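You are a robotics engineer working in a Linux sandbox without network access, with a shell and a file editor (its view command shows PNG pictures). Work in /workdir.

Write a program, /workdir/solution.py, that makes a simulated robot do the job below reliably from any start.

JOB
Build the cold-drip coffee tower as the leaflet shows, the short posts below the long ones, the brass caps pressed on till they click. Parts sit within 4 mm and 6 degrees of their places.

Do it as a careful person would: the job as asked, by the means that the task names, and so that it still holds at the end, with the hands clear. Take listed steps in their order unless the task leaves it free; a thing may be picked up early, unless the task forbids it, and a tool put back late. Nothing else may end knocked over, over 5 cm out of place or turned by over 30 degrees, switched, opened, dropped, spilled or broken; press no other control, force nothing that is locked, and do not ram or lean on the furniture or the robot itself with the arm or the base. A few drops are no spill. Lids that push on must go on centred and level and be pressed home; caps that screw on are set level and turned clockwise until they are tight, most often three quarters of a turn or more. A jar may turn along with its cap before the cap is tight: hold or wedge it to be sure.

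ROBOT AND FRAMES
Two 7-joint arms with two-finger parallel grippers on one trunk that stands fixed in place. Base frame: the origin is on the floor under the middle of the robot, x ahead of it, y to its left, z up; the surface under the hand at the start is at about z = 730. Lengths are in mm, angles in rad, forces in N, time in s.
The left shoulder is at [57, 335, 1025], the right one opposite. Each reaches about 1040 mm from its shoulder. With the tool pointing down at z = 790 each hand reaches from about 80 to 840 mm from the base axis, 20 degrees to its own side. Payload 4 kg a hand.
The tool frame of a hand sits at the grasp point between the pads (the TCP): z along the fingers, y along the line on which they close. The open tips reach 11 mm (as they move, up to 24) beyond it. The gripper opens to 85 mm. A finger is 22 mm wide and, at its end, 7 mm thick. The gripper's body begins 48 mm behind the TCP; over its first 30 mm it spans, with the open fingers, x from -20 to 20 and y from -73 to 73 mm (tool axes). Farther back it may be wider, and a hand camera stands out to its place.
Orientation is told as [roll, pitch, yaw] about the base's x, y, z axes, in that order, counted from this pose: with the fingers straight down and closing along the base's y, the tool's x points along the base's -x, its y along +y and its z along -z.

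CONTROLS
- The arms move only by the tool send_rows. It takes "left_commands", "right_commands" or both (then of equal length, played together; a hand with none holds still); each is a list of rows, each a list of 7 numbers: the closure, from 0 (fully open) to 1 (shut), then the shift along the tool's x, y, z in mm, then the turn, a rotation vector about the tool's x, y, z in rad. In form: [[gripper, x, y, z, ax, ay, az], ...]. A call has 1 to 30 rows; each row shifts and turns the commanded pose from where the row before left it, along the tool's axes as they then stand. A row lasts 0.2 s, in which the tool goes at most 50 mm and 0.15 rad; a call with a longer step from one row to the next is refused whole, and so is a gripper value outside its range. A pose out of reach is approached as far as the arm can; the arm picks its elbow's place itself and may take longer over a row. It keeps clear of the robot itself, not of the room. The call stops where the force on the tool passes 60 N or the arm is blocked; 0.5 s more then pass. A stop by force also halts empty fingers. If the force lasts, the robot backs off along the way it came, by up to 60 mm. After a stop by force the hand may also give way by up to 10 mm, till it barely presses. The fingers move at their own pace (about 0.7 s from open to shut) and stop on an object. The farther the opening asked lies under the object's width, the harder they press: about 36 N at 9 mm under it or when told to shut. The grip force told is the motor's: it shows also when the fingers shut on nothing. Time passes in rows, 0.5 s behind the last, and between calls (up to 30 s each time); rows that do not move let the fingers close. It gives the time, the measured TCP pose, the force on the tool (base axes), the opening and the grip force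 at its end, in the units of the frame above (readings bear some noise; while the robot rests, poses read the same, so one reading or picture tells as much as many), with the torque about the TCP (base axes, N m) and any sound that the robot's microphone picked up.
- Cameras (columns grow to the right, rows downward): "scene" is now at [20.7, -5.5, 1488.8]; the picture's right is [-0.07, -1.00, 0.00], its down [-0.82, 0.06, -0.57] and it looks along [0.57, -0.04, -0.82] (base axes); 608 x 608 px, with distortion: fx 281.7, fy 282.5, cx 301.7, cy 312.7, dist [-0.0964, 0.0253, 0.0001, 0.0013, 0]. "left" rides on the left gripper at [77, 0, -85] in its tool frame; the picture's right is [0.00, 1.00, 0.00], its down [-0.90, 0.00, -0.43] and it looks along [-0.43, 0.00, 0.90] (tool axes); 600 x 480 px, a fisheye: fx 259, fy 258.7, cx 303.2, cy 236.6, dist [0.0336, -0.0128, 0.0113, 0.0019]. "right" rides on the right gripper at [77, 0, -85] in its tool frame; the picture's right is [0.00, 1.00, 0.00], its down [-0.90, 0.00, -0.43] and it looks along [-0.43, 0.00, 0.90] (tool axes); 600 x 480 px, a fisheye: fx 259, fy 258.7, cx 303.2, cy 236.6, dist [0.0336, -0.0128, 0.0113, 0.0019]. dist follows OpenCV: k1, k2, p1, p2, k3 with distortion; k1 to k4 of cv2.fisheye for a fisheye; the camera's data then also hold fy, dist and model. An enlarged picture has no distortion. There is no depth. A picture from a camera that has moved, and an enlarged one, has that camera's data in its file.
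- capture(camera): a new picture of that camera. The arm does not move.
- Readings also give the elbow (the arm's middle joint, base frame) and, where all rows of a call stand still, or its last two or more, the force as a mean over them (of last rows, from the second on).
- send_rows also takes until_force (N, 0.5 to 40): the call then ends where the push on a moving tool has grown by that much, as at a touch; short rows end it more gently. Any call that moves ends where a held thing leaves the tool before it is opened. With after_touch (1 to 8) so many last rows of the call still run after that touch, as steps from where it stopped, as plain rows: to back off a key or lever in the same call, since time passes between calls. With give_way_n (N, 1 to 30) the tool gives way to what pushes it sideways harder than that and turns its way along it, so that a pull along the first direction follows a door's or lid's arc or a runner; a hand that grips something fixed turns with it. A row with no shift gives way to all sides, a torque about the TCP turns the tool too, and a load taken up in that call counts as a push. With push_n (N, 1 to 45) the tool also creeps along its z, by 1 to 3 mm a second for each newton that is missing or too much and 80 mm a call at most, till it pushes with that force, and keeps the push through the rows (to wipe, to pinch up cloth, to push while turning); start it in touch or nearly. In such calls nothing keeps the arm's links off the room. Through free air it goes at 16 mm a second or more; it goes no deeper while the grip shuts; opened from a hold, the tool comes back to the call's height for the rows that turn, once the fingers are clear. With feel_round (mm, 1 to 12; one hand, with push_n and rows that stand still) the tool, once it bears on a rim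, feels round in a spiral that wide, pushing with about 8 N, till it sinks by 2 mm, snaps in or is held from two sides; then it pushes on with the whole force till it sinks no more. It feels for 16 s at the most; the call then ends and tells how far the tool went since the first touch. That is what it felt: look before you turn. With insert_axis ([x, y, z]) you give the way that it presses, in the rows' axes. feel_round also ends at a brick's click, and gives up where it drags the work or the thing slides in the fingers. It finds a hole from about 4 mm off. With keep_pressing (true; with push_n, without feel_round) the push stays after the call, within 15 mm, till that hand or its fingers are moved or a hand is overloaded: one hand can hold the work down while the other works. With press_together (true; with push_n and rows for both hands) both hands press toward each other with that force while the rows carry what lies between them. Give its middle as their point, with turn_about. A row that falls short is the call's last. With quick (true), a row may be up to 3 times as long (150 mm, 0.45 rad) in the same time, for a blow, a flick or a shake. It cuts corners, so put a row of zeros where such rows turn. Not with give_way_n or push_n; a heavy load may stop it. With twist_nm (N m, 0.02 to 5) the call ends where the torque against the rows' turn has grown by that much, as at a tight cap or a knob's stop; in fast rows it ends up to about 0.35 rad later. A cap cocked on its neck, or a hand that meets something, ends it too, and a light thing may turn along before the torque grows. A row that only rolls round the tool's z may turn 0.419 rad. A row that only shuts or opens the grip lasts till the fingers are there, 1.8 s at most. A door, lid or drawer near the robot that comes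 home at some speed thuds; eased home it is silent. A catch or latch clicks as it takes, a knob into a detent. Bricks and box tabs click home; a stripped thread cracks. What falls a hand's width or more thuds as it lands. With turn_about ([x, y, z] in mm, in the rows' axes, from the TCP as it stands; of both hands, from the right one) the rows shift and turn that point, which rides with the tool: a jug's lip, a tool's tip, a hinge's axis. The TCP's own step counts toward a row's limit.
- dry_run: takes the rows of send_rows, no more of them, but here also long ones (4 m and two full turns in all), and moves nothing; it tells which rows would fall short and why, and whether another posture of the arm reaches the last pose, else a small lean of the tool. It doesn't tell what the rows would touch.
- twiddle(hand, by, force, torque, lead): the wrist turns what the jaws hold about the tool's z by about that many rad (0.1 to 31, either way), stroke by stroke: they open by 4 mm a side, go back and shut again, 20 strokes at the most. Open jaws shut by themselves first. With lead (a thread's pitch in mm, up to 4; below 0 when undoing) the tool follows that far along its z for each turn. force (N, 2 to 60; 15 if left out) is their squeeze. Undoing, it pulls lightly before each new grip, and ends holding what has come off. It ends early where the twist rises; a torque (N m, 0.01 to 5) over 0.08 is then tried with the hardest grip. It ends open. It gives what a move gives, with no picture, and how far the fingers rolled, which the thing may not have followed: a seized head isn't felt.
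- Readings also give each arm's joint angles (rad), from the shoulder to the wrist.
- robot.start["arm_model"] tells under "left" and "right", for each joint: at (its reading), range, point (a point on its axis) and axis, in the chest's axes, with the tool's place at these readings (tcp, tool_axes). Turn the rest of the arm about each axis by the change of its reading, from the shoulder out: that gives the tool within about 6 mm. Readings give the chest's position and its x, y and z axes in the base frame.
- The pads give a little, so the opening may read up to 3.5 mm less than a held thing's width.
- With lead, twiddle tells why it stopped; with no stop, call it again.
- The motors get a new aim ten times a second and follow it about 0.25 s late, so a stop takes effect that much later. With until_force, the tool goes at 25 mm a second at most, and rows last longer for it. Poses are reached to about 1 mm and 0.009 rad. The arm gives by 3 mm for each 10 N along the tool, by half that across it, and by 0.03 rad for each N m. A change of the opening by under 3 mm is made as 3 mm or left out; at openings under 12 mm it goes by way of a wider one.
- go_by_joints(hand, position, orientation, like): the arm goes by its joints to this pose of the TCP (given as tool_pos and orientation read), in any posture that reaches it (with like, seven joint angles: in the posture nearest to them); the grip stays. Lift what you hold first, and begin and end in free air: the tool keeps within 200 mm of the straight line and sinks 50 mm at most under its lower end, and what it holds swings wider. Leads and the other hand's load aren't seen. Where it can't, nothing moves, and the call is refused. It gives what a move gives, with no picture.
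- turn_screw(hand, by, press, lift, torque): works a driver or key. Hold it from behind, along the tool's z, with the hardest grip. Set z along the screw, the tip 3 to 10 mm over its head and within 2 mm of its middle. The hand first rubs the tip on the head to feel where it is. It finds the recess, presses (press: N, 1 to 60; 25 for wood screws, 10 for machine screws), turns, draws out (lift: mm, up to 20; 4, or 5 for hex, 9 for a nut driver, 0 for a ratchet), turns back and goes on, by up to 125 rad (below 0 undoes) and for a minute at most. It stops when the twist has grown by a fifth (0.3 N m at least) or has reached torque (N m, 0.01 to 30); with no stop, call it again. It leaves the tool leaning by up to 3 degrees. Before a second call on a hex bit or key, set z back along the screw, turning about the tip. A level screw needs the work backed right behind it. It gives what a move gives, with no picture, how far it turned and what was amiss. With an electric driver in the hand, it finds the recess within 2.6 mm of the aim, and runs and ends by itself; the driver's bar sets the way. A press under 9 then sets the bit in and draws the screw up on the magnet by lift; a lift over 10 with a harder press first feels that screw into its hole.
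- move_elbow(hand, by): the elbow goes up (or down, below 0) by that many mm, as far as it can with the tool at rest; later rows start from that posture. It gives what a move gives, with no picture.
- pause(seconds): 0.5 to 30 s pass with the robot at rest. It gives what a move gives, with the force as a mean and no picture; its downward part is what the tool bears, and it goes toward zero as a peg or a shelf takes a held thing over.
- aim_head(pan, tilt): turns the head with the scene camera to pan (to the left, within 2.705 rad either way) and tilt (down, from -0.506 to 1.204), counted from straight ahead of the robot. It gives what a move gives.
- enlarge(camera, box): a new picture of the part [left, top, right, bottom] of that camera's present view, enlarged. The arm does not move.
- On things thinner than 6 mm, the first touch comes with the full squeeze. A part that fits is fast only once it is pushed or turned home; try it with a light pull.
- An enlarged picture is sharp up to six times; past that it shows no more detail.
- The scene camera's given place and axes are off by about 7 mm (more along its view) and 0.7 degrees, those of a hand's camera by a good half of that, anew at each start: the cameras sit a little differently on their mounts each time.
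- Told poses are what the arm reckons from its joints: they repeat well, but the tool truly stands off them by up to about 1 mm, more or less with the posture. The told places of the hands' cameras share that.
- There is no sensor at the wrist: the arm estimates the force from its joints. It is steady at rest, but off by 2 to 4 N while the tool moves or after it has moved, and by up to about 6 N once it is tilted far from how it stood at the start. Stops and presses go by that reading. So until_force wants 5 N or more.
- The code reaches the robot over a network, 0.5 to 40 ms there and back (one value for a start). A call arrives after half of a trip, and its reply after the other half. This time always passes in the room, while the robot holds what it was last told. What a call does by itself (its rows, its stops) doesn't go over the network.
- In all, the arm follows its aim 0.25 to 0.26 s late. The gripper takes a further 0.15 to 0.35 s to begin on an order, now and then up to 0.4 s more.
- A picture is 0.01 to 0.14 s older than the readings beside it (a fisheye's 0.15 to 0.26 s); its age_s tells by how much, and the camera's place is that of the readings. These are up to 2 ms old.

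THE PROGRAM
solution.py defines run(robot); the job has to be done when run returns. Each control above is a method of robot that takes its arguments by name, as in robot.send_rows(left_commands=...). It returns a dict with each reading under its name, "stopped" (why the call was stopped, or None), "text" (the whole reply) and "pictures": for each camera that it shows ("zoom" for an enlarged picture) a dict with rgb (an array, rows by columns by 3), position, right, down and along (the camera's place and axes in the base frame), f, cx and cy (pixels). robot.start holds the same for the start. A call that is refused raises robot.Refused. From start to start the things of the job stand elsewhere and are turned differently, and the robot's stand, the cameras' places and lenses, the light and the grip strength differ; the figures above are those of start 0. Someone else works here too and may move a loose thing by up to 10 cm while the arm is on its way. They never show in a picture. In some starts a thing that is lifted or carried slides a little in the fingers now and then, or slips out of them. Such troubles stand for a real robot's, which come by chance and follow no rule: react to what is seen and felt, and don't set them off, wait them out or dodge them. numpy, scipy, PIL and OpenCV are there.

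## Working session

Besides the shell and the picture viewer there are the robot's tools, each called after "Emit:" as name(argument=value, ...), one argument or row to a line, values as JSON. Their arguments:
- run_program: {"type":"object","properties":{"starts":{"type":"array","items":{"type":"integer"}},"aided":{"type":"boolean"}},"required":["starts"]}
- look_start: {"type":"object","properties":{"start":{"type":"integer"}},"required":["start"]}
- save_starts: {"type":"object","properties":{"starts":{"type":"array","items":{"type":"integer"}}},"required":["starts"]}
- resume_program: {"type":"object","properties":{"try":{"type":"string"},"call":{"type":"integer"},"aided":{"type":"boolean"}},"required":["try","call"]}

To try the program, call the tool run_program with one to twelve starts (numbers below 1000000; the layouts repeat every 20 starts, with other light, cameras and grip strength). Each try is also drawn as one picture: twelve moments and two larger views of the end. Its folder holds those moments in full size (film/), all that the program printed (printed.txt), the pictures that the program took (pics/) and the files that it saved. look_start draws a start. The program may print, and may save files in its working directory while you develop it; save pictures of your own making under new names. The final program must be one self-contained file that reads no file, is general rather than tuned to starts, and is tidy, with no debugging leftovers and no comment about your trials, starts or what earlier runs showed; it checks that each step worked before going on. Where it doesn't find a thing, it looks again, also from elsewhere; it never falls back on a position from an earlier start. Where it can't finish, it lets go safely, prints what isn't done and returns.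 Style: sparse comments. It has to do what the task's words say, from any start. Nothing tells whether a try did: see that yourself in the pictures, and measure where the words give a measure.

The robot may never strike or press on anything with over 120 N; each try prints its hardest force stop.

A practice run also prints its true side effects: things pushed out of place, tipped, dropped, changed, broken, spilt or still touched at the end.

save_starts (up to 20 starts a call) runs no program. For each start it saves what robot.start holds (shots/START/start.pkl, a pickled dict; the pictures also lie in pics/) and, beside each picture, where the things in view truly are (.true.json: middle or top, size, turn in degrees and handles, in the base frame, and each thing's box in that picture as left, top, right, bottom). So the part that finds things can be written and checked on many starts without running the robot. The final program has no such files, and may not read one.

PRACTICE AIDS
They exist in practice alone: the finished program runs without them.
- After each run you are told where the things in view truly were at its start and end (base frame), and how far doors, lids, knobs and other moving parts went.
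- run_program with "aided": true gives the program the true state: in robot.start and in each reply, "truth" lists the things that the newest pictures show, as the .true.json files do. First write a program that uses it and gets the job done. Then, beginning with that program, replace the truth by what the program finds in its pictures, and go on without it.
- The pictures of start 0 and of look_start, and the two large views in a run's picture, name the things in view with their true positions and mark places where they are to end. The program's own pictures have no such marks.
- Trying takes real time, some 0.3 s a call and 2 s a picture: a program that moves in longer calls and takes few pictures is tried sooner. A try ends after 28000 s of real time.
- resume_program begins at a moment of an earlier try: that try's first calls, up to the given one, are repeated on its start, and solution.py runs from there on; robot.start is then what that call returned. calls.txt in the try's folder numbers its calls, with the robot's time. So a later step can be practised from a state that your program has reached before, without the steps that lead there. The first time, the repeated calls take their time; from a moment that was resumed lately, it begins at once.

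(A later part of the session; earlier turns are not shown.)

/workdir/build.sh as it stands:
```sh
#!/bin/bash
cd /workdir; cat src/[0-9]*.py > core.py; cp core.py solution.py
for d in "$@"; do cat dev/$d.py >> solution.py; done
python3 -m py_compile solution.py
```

```bash
cd /workdir && ./build.sh && wc -l src/*.py solution.py
```

```text
   102 src/1_geometry.py
   180 src/2_arm.py
    85 src/3_seeing.py
   330 src/4_shapes.py
   310 src/5_finding.py
   203 src/6_robot.py
   192 src/7_planning.py
   123 src/8_surveying.py
   338 src/9_building.py
  1863 solution.py
  3726 total
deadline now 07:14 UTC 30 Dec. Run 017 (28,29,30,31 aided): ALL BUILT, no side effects
Run 018: drop injection (trace drop) 32,33,34,36
```

```bash
cd /workdir && cat src/1_geometry.py src/2_arm.py src/3_seeing.py
```

```text
"""Builds the cold-drip coffee tower. Lengths are in mm, angles in rad, forces in N."""
import heapq
import re
import time
from contextlib import suppress
from dataclasses import dataclass, field, replace
from functools import partial

import cv2
import numpy as np
from scipy.optimize import least_squares
from scipy.spatial.transform import Rotation

UP = np.array([0.0, 0.0, 1.0])
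FINGERS_DOWN = np.diag([-1.0, 1.0, -1.0])
TABLE_Z = 730.0


class Trouble(Exception):
    """A step did not work."""


class Refusal(Trouble):
    """The robot would not take a call."""


class Cornered(Trouble):
    """No hand can get at a part."""


# ---------------------------------------------------------------- geometry

def unit(v):
    return v / np.maximum(np.linalg.norm(v, axis=-1, keepdims=True), 1e-9)


def turn(axis, angle):
    """Rotation matrices about coordinate axis 0, 1 or 2."""
    angle = np.asarray(angle, float)
    i, j = (axis + 1) % 3, (axis + 2) % 3
    m = np.zeros(angle.shape + (3, 3))
    m[..., axis, axis] = 1
    m[..., i, i] = m[..., j, j] = np.cos(angle)
    m[..., j, i] = np.sin(angle)
    m[..., i, j] = -np.sin(angle)
    return m


def pose(place=(0, 0, 0), axes=np.eye(3)):
    place, axes = np.asarray(place, float), np.asarray(axes, float)
    m = np.zeros(np.broadcast_shapes(place.shape[:-1], axes.shape[:-2]) + (4, 4))
    m[..., :3, :3], m[..., :3, 3], m[..., 3, 3] = axes, place, 1
    return m


def spun(angle):
    return pose(axes=turn(2, angle))


def shifted(frame, by):
    return pose(by) @ frame


def raised(frame, height):
    return shifted(frame, np.multiply.outer(height, UP))


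def nudge(step):
    """The pose for three shifts and a rotation vector."""
    return pose(step[:3], Rotation.from_rotvec(step[3:6]).as_matrix())


def inverse(frame):
    return np.linalg.inv(frame)


def carry(frame, points):
    return points @ np.swapaxes(frame[..., :3, :3], -1, -2) + frame[..., None, :3, 3]


def rotation_between(a, b):
    return Rotation.from_matrix(a[:3, :3].T @ b[:3, :3]).as_rotvec()


def yaw_of(frame):
    return np.arctan2(frame[1, 0], frame[0, 0])


def is_lying(frame):
    return abs(frame[2, 2]) < 0.95


def apart(a, b):
    """Level distance of two poses."""
    return np.linalg.norm(a[:2, 3] - b[:2, 3])


def leaning(heading, lean, spin=np.pi):
    """Tool axes with the fingers leaning toward heading; a spin of pi has the camera on top."""
    return turn(2, heading) @ turn(1, -np.asarray(lean)) @ FINGERS_DOWN @ turn(2, spin)


# ---------------------------------------------------------------- the arms' shape

JOINT_LIMITS = np.array([[-3.05, -2.19, -3.05, 0.04, -3.05, -2.04, -3.05],
                         [3.05, 2.19, 3.05, 2.53, 3.05, 2.04, 3.05]])
JOINT_OFFSETS = np.array([[60, 330, 896.4], [0, 5.4, 128.4], [0, 6.4, 210.4], [0, -6.4, 210.4],
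                          [0, -6.4, 208.4], [0, -0.3, 105.9], [0, 0, 167.5]])
UPPER_ARM, FOREARM, HAND = 420.8, 314.3, 309.55
TOOL_IN_FLANGE = np.diag([-1.0, -1.0, 1.0])
FULL_GAP = 85.2


def forward(side, q):
    """The tool's pose and the joints' places; side is 1 for the left arm, -1 for the right."""
    axes, place, joints = np.eye(3), np.zeros(q.shape[:-1] + (3,)), []
    for i, offset in enumerate(JOINT_OFFSETS * [1, side, 1]):
        place = place + axes @ offset
        joints.append(place)
        axes = axes @ (turn(1, q[..., i]) if i % 2 else turn(2, (side if i else -side) * q[..., i]))
    return pose(place + 142.05 * axes[..., 2], axes @ TOOL_IN_FLANGE), np.stack(joints, -2)


def backward(side, tool, swivel, wrist_sign):
    """Joint angles for tool poses, the elbow swivelled outward from upright; NaN out of reach."""
    shoulder = np.array([59, side * 335, 1024.8])
    swivel = np.asarray(swivel)[..., None]
    wrist = tool[..., :3, 3] - HAND * tool[..., :3, 2]
    with np.errstate(invalid='ignore'):
        for _ in range(3):
            span = np.linalg.norm(wrist - shoulder, axis=-1, keepdims=True)
            out = (wrist - shoulder) / span
            top = unit(UP - out[..., 2:] * out)
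            along = (UPPER_ARM ** 2 - FOREARM ** 2 + span ** 2) / (2 * span)
            off = np.cos(swivel) * top + np.sin(swivel) * side * np.cross(top, out)
            upper = along * out + np.sqrt(UPPER_ARM ** 2 - along ** 2) * off
            a, b = np.arctan2(upper[..., 1], upper[..., 0]), np.arccos(upper[..., 2] / UPPER_ARM)
            axes = turn(2, a) @ turn(1, b)
            fore = np.einsum('...ji,...j->...i', axes, wrist - shoulder - upper)
            c, d = np.arctan2(fore[..., 1], fore[..., 0]), np.arccos(fore[..., 2] / FOREARM)
            m = np.swapaxes(axes @ turn(2, c) @ turn(1, d), -1, -2) @ tool[..., :3, :3] @ TOOL_IN_FLANGE
            s = wrist_sign
            q = np.stack([-side * a, b, side * c, d, side * np.arctan2(s * m[..., 1, 2], s * m[..., 0, 2]),
                          s * np.arccos(m[..., 2, 2]), side * np.arctan2(s * m[..., 2, 1], -s * m[..., 2, 0])], -1)
            wrist = wrist + tool[..., :3, 3] - forward(side, q)[0][..., :3, 3]
    return q


def awkwardness(q):
    """A cost that grows toward joint limits and singular postures; infinite at them."""
    room = np.concatenate([np.minimum(q - JOINT_LIMITS[0], JOINT_LIMITS[1] - q),
                           q[..., 3:4] - 0.3, np.abs(q[..., 5:6]) - 0.1, q[..., 1:2] + 0.05], -1)
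    cost = (np.maximum(0, 1 - room / 0.4) ** 2).sum(-1) * 6
    return np.where((room > 0.08).all(-1), cost, np.inf)


def tip_reach(gap):
    """How far the finger tips stand beyond the TCP."""
    return np.sqrt(57.15 ** 2 - (gap / 2 - 5.2) ** 2) - 32.6


def finger_balls(gap):
    """Balls (x, y, z, radius) in the tool frame that fill the fingers; the pads come first."""
    half, tip = gap / 2, tip_reach(gap)
    one = [(x, half + 3.3, tip - z, 3.4) for x in (-7.7, 0, 7.7) for z in (3.4, 11, 19, 27, 35)]
    one += [(x, half + 10, tip - z, 4) for x in (-3.5, 3.5) for z in (11, 22, 33)]
    one += [(x, half + y, tip - z, 8) for x in (-11, 11) for y, z in ((8, 45), (23, 48))]
    knee = np.array([half + 23, tip - 48]), np.array([56 + gap * 0.11, -64 - gap * 0.27])
    root = np.array([half + 8, tip - 45]), np.array([13, -80])
    for a, b in (knee, root):
        one += [(x, *(a + t * (b - a)), 9) for x in (-10, 10) for t in (0.33, 0.66, 1)]
    one = np.array(one)
    return np.stack([one, one * [1, -1, 1, 1]], 1).reshape(-1, 4)


PAD_BALLS = 30
BODY_BALLS = np.array(
    [(0, y, -67, 21) for y in (-12, 12)] + [(0, y, -88, 22) for y in (-24, 0, 24)]
    + [(x, y, -112, 18) for x in (-14, 14) for y in (-16, 16)]
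    + [(-40, y, z, 19) for y in (-10, 10) for z in (-97, -112)]
    + [(85, 0, -99, 22), (58, 0, -112, 9)] + [(60, y, -154, 20) for y in (-30, 0, 30)]
    + [(0, 0, z, 42) for z in (-135, -165, -195, -225)] + [(0, 0, -260, 52), (0, 0, -310, 64)], float)


def hand_balls(gap, load=None):
    return np.vstack([finger_balls(gap), BODY_BALLS] + ([] if load is None else [load]))


def moved_balls(frame, balls):
    return np.c_[carry(frame, balls[:, :3]), balls[:, 3]]


def link_balls(joints):
    shoulder, elbow, wrist = (joints[..., i:i + 1, :] for i in (1, 3, 5))
    t = np.linspace(0.2, 1, 5)[:, None]
    places = np.concatenate([shoulder + t * (elbow - shoulder), elbow + t[:-1] * (wrist - elbow)], -2)
    return places, np.array([54, 54, 54, 58, 64, 54, 50, 50, 54.0])


class Obstacles:
    """Boxes, cylinders (each a pose and sizes) and balls that a moving arm keeps clear of."""

    def __init__(self, boxes=(), cylinders=(), balls=np.zeros((0, 4))):
        self.boxes, self.cylinders, self.balls = list(boxes), list(cylinders), balls

    def distance(self, points, reach=145):
        shape, points = points.shape[:-1], points.reshape(-1, 3).astype(np.float32)
        best = np.full(len(points), reach, np.float32)
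        for frame, half in self.boxes:
            over = np.abs(carry(inverse(frame).astype(np.float32), points)) - np.float32(half)
            best = np.minimum(best, np.linalg.norm(np.maximum(over, 0), axis=1) + np.minimum(over.max(1), 0))
        for frame, radius, low, high in self.cylinders:
            middle = frame[:3, 3] + frame[:3, 2] * (low + high) / 2
            offset = points - middle.astype(np.float32)
            square = np.einsum('ij,ij->i', offset, offset)
            near = np.flatnonzero(square < (np.hypot(radius, (high - low) / 2) + reach) ** 2)
            z = offset[near] @ frame[:3, 2]
            side, end = np.sqrt(np.maximum(square[near] - z * z, 0)) - radius, np.abs(z) - (high - low) / 2
            gap = np.hypot(np.maximum(side, 0), np.maximum(end, 0)) + np.minimum(np.maximum(side, end), 0)
            best[near] = np.minimum(best[near], gap)
        for ball in self.balls.astype(np.float32):
            offset = points - ball[:3]
            best = np.minimum(best, np.sqrt(np.einsum('ij,ij->i', offset, offset)) - ball[3])
        return best.reshape(shape)

    def hand_clearance(self, tools, balls):
        return (self.distance(carry(tools, balls[:, :3])) - balls[:, 3]).min(-1)

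    def link_clearance(self, joints):
        places, radii = link_balls(joints)
        return (self.distance(places) - radii).min(-1)

    def clearance(self, side, q, balls):
        tools, joints = forward(side, q)
        return np.minimum(self.hand_clearance(tools, balls), self.link_clearance(joints))


def find_route(side, start, goal, balls, obstacles, rest, laden):
    """Postures from start to goal whose straight joint moves keep clear of the obstacles; a load is kept low."""
    ends = obstacles.clearance(side, np.array([start, goal]), balls)
    end_places = forward(side, np.array([start, goal]))[0][:, :3, 3]

    def is_free(a, b, margin):
        q = np.linspace(a, b, int(np.abs(b - a) @ [70, 70, 50, 50, 30, 30, 10]) + 3)
        away = np.linalg.norm(forward(side, q)[0][:, None, :3, 3] - end_places, axis=-1)
        needed = np.minimum(margin, (ends - 1.5 + 0.15 * away).min(-1))
        return all((obstacles.clearance(side, q[k::4], balls) >= needed[k::4]).all() for k in range(min(4, len(q))))

    rng = np.random.default_rng(0)
    for margin, count in ((25, 0), (25, 150), (20, 200), (10, 300)):
        blend = start + rng.random((count, 1)) * (goal - start)
        lifted = blend + rng.random((count, 1)) * (rest - blend) * [0.3, 1, 0.3, 0.5, 0, 0.3, 0]
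        extra = np.clip(lifted + rng.normal(0, 0.15, (count, 7)) * rng.random((count, 1)) ** 0.5, *(JOINT_LIMITS * 0.97))
        extra[:, 3] = np.maximum(extra[:, 3], 0.4)
        if count:
            extra = extra[obstacles.clearance(side, extra, balls) > margin + 5]
        nodes = np.vstack([start, goal, extra])
        cost = np.abs(nodes[:, None] - nodes).max(-1) + 0.1 * np.abs(nodes[:, None] - nodes).sum(-1) + 0.3
        cost += 0.004 * laden * np.maximum(forward(side, nodes)[0][:, 2, 3] - end_places[:, 2].max(), 0)
        heap, done = [(0.0, 0.0, [0])], set()
        while heap:
            _, spent, path = heapq.heappop(heap)
            last = path[-1]
            if last in done or (len(path) > 1 and not is_free(nodes[path[-2]], nodes[last], margin)):
                continue
            if last == 1:
                return list(nodes[path])
            done.add(last)
            for k in set(range(len(nodes))) - done:
                heapq.heappush(heap, (spent + cost[last, k] + cost[k, 1], spent + cost[last, k], path + [k]))
    raise Trouble('no clear way for the arm')


def short_legs(side, a, b):
    """Splits a joint move till the tool stays near the straight line of each leg."""
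    places = forward(side, np.linspace(a, b, 15))[0][:, :3, 3]
    sag = min(places[0, 2], places[-1, 2]) - places[:, 2].min()
    if sag < 25 and np.linalg.norm(places - np.linspace(places[0], places[-1], 15), axis=1).max() < 100:
        return [b]
    return short_legs(side, a, (a + b) / 2) + short_legs(side, (a + b) / 2, b)


# ---------------------------------------------------------------- pictures

class View:
    """A picture and its camera; fix is the calibrated step from the told pose to the true one."""

    def __init__(self, picture, fix, balls=np.zeros((0, 4))):
        self.picture, self.balls = picture, balls
        axes = Rotation.from_matrix(np.array([picture[k] for k in ('right', 'down', 'along')]).T).as_matrix()
        self.told = pose(picture['position'], axes)
        self.frame = self.told @ nudge(fix)
        self.image = cv2.GaussianBlur(np.sqrt(picture['rgb'].astype(np.float32) + 8) * 20, (0, 0), 0.7)
        column = cv2.blur(self.image, (1, 7))
        slope = np.linalg.norm(column[:, 2:] - column[:, :-2], axis=2)
        self.grain = np.median(slope[picture['rgb'][:, 1:-1].max(2) >= np.median(picture['rgb'])]) + 0.1

    @property
    def eye(self):
        return self.frame[:3, 3]

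    def project(self, points):
        p = self.picture
        x, y, z = np.moveaxis((points - self.eye) @ self.frame[:3, :3], -1, 0)
        if p.get('model') == 'fisheye':
            off = np.hypot(x, y) + 1e-9
            angle = np.minimum(np.arctan2(off, z), 1.5)
            scale = angle * np.polyval([*p['dist'][::-1], 1], angle ** 2) / off
            x, y = x * scale, y * scale
        else:
            x, y = x / np.maximum(z, 1e-3), y / np.maximum(z, 1e-3)
            if 'dist' in p:
                k1, k2, p1, p2, k3 = p['dist']
                r = x * x + y * y
                s = np.polyval([k3, k2, k1, 1], r)
                x, y = x * s + 2 * p1 * x * y + p2 * (r + 2 * x * x), y * s + p1 * (r + 2 * y * y) + 2 * p2 * x * y
        return np.stack([p['f'] * x + p['cx'], p.get('fy', p['f']) * y + p['cy']], -1)

    def shows(self, pixels, border=3):
        height, width = self.image.shape[:2]
        inside = ((pixels > border) & (pixels < [width - 1 - border, height - 1 - border])).all(-1)
        if self.picture.get('model') == 'fisheye':
            inside &= np.linalg.norm(pixels - [self.picture['cx'], self.picture['cy']], axis=-1) < 295 - border
        return inside

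    def scale(self, point):
        """Pixels to the millimetre at a point."""
        return self.picture['f'] / max((point - self.eye) @ self.frame[:3, 2], 0.6 * np.linalg.norm(point - self.eye))


def in_sight(eye, points, balls):
    """Which points the balls do not hide."""
    rays = points - eye
    length = np.linalg.norm(rays, axis=1, keepdims=True)
    centres, radii = balls[:, :3] - eye, balls[:, 3] + 2.2
    along = np.clip(rays / length @ centres.T, 0, length)
    miss = (centres ** 2).sum(1) - 2 * along * (rays / length @ centres.T) + along ** 2
    return ~((miss < radii ** 2) & (np.linalg.norm(centres, axis=1) > radii + 5)).any(1)


def sample(image, pixels):
    """Bilinear samples for a two-dimensional array of pixel places."""
    pixels = np.clip(pixels, -50, 5000).astype(np.float32)
    return cv2.remap(image, pixels[..., 0], pixels[..., 1], cv2.INTER_LINEAR, borderMode=cv2.BORDER_REPLICATE)


def stitch(pictures):
    """Joins enlargements from one camera pose into one picture."""
    f = np.mean([p['f'] for p in pictures])
    spans = np.array([(np.array([[0, 0], p['rgb'].shape[1::-1]]) - [p['cx'], p['cy']]) * f / p['f'] for p in pictures])
    low = spans[:, 0].min(0)
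    size = tuple((spans[:, 1].max(0) - low).astype(int))
    total, weight = np.zeros((*size[::-1], 3), np.float32), np.zeros(size[::-1], np.float32)
    for p, span in zip(pictures, spans):
        warp = np.c_[np.eye(2) * f / p['f'], span[0] - low]
        cover = cv2.warpAffine(np.ones(p['rgb'].shape[:2], np.float32), warp, size) > 0.999
        total[cover] += cv2.warpAffine(p['rgb'].astype(np.float32), warp, size)[cover]
        weight += cover
    return dict(pictures[0], rgb=total / np.maximum(weight, 1)[..., None], f=f, cx=-low[0], cy=-low[1])


def log_colours(rgb):
    """Red and blue against green, and brightness, as logarithms."""
    r, g, b = np.moveaxis(np.log(np.asarray(rgb, np.float32) + 6), -1, 0)
    return np.stack([r - g, b - g, g], -1)
```

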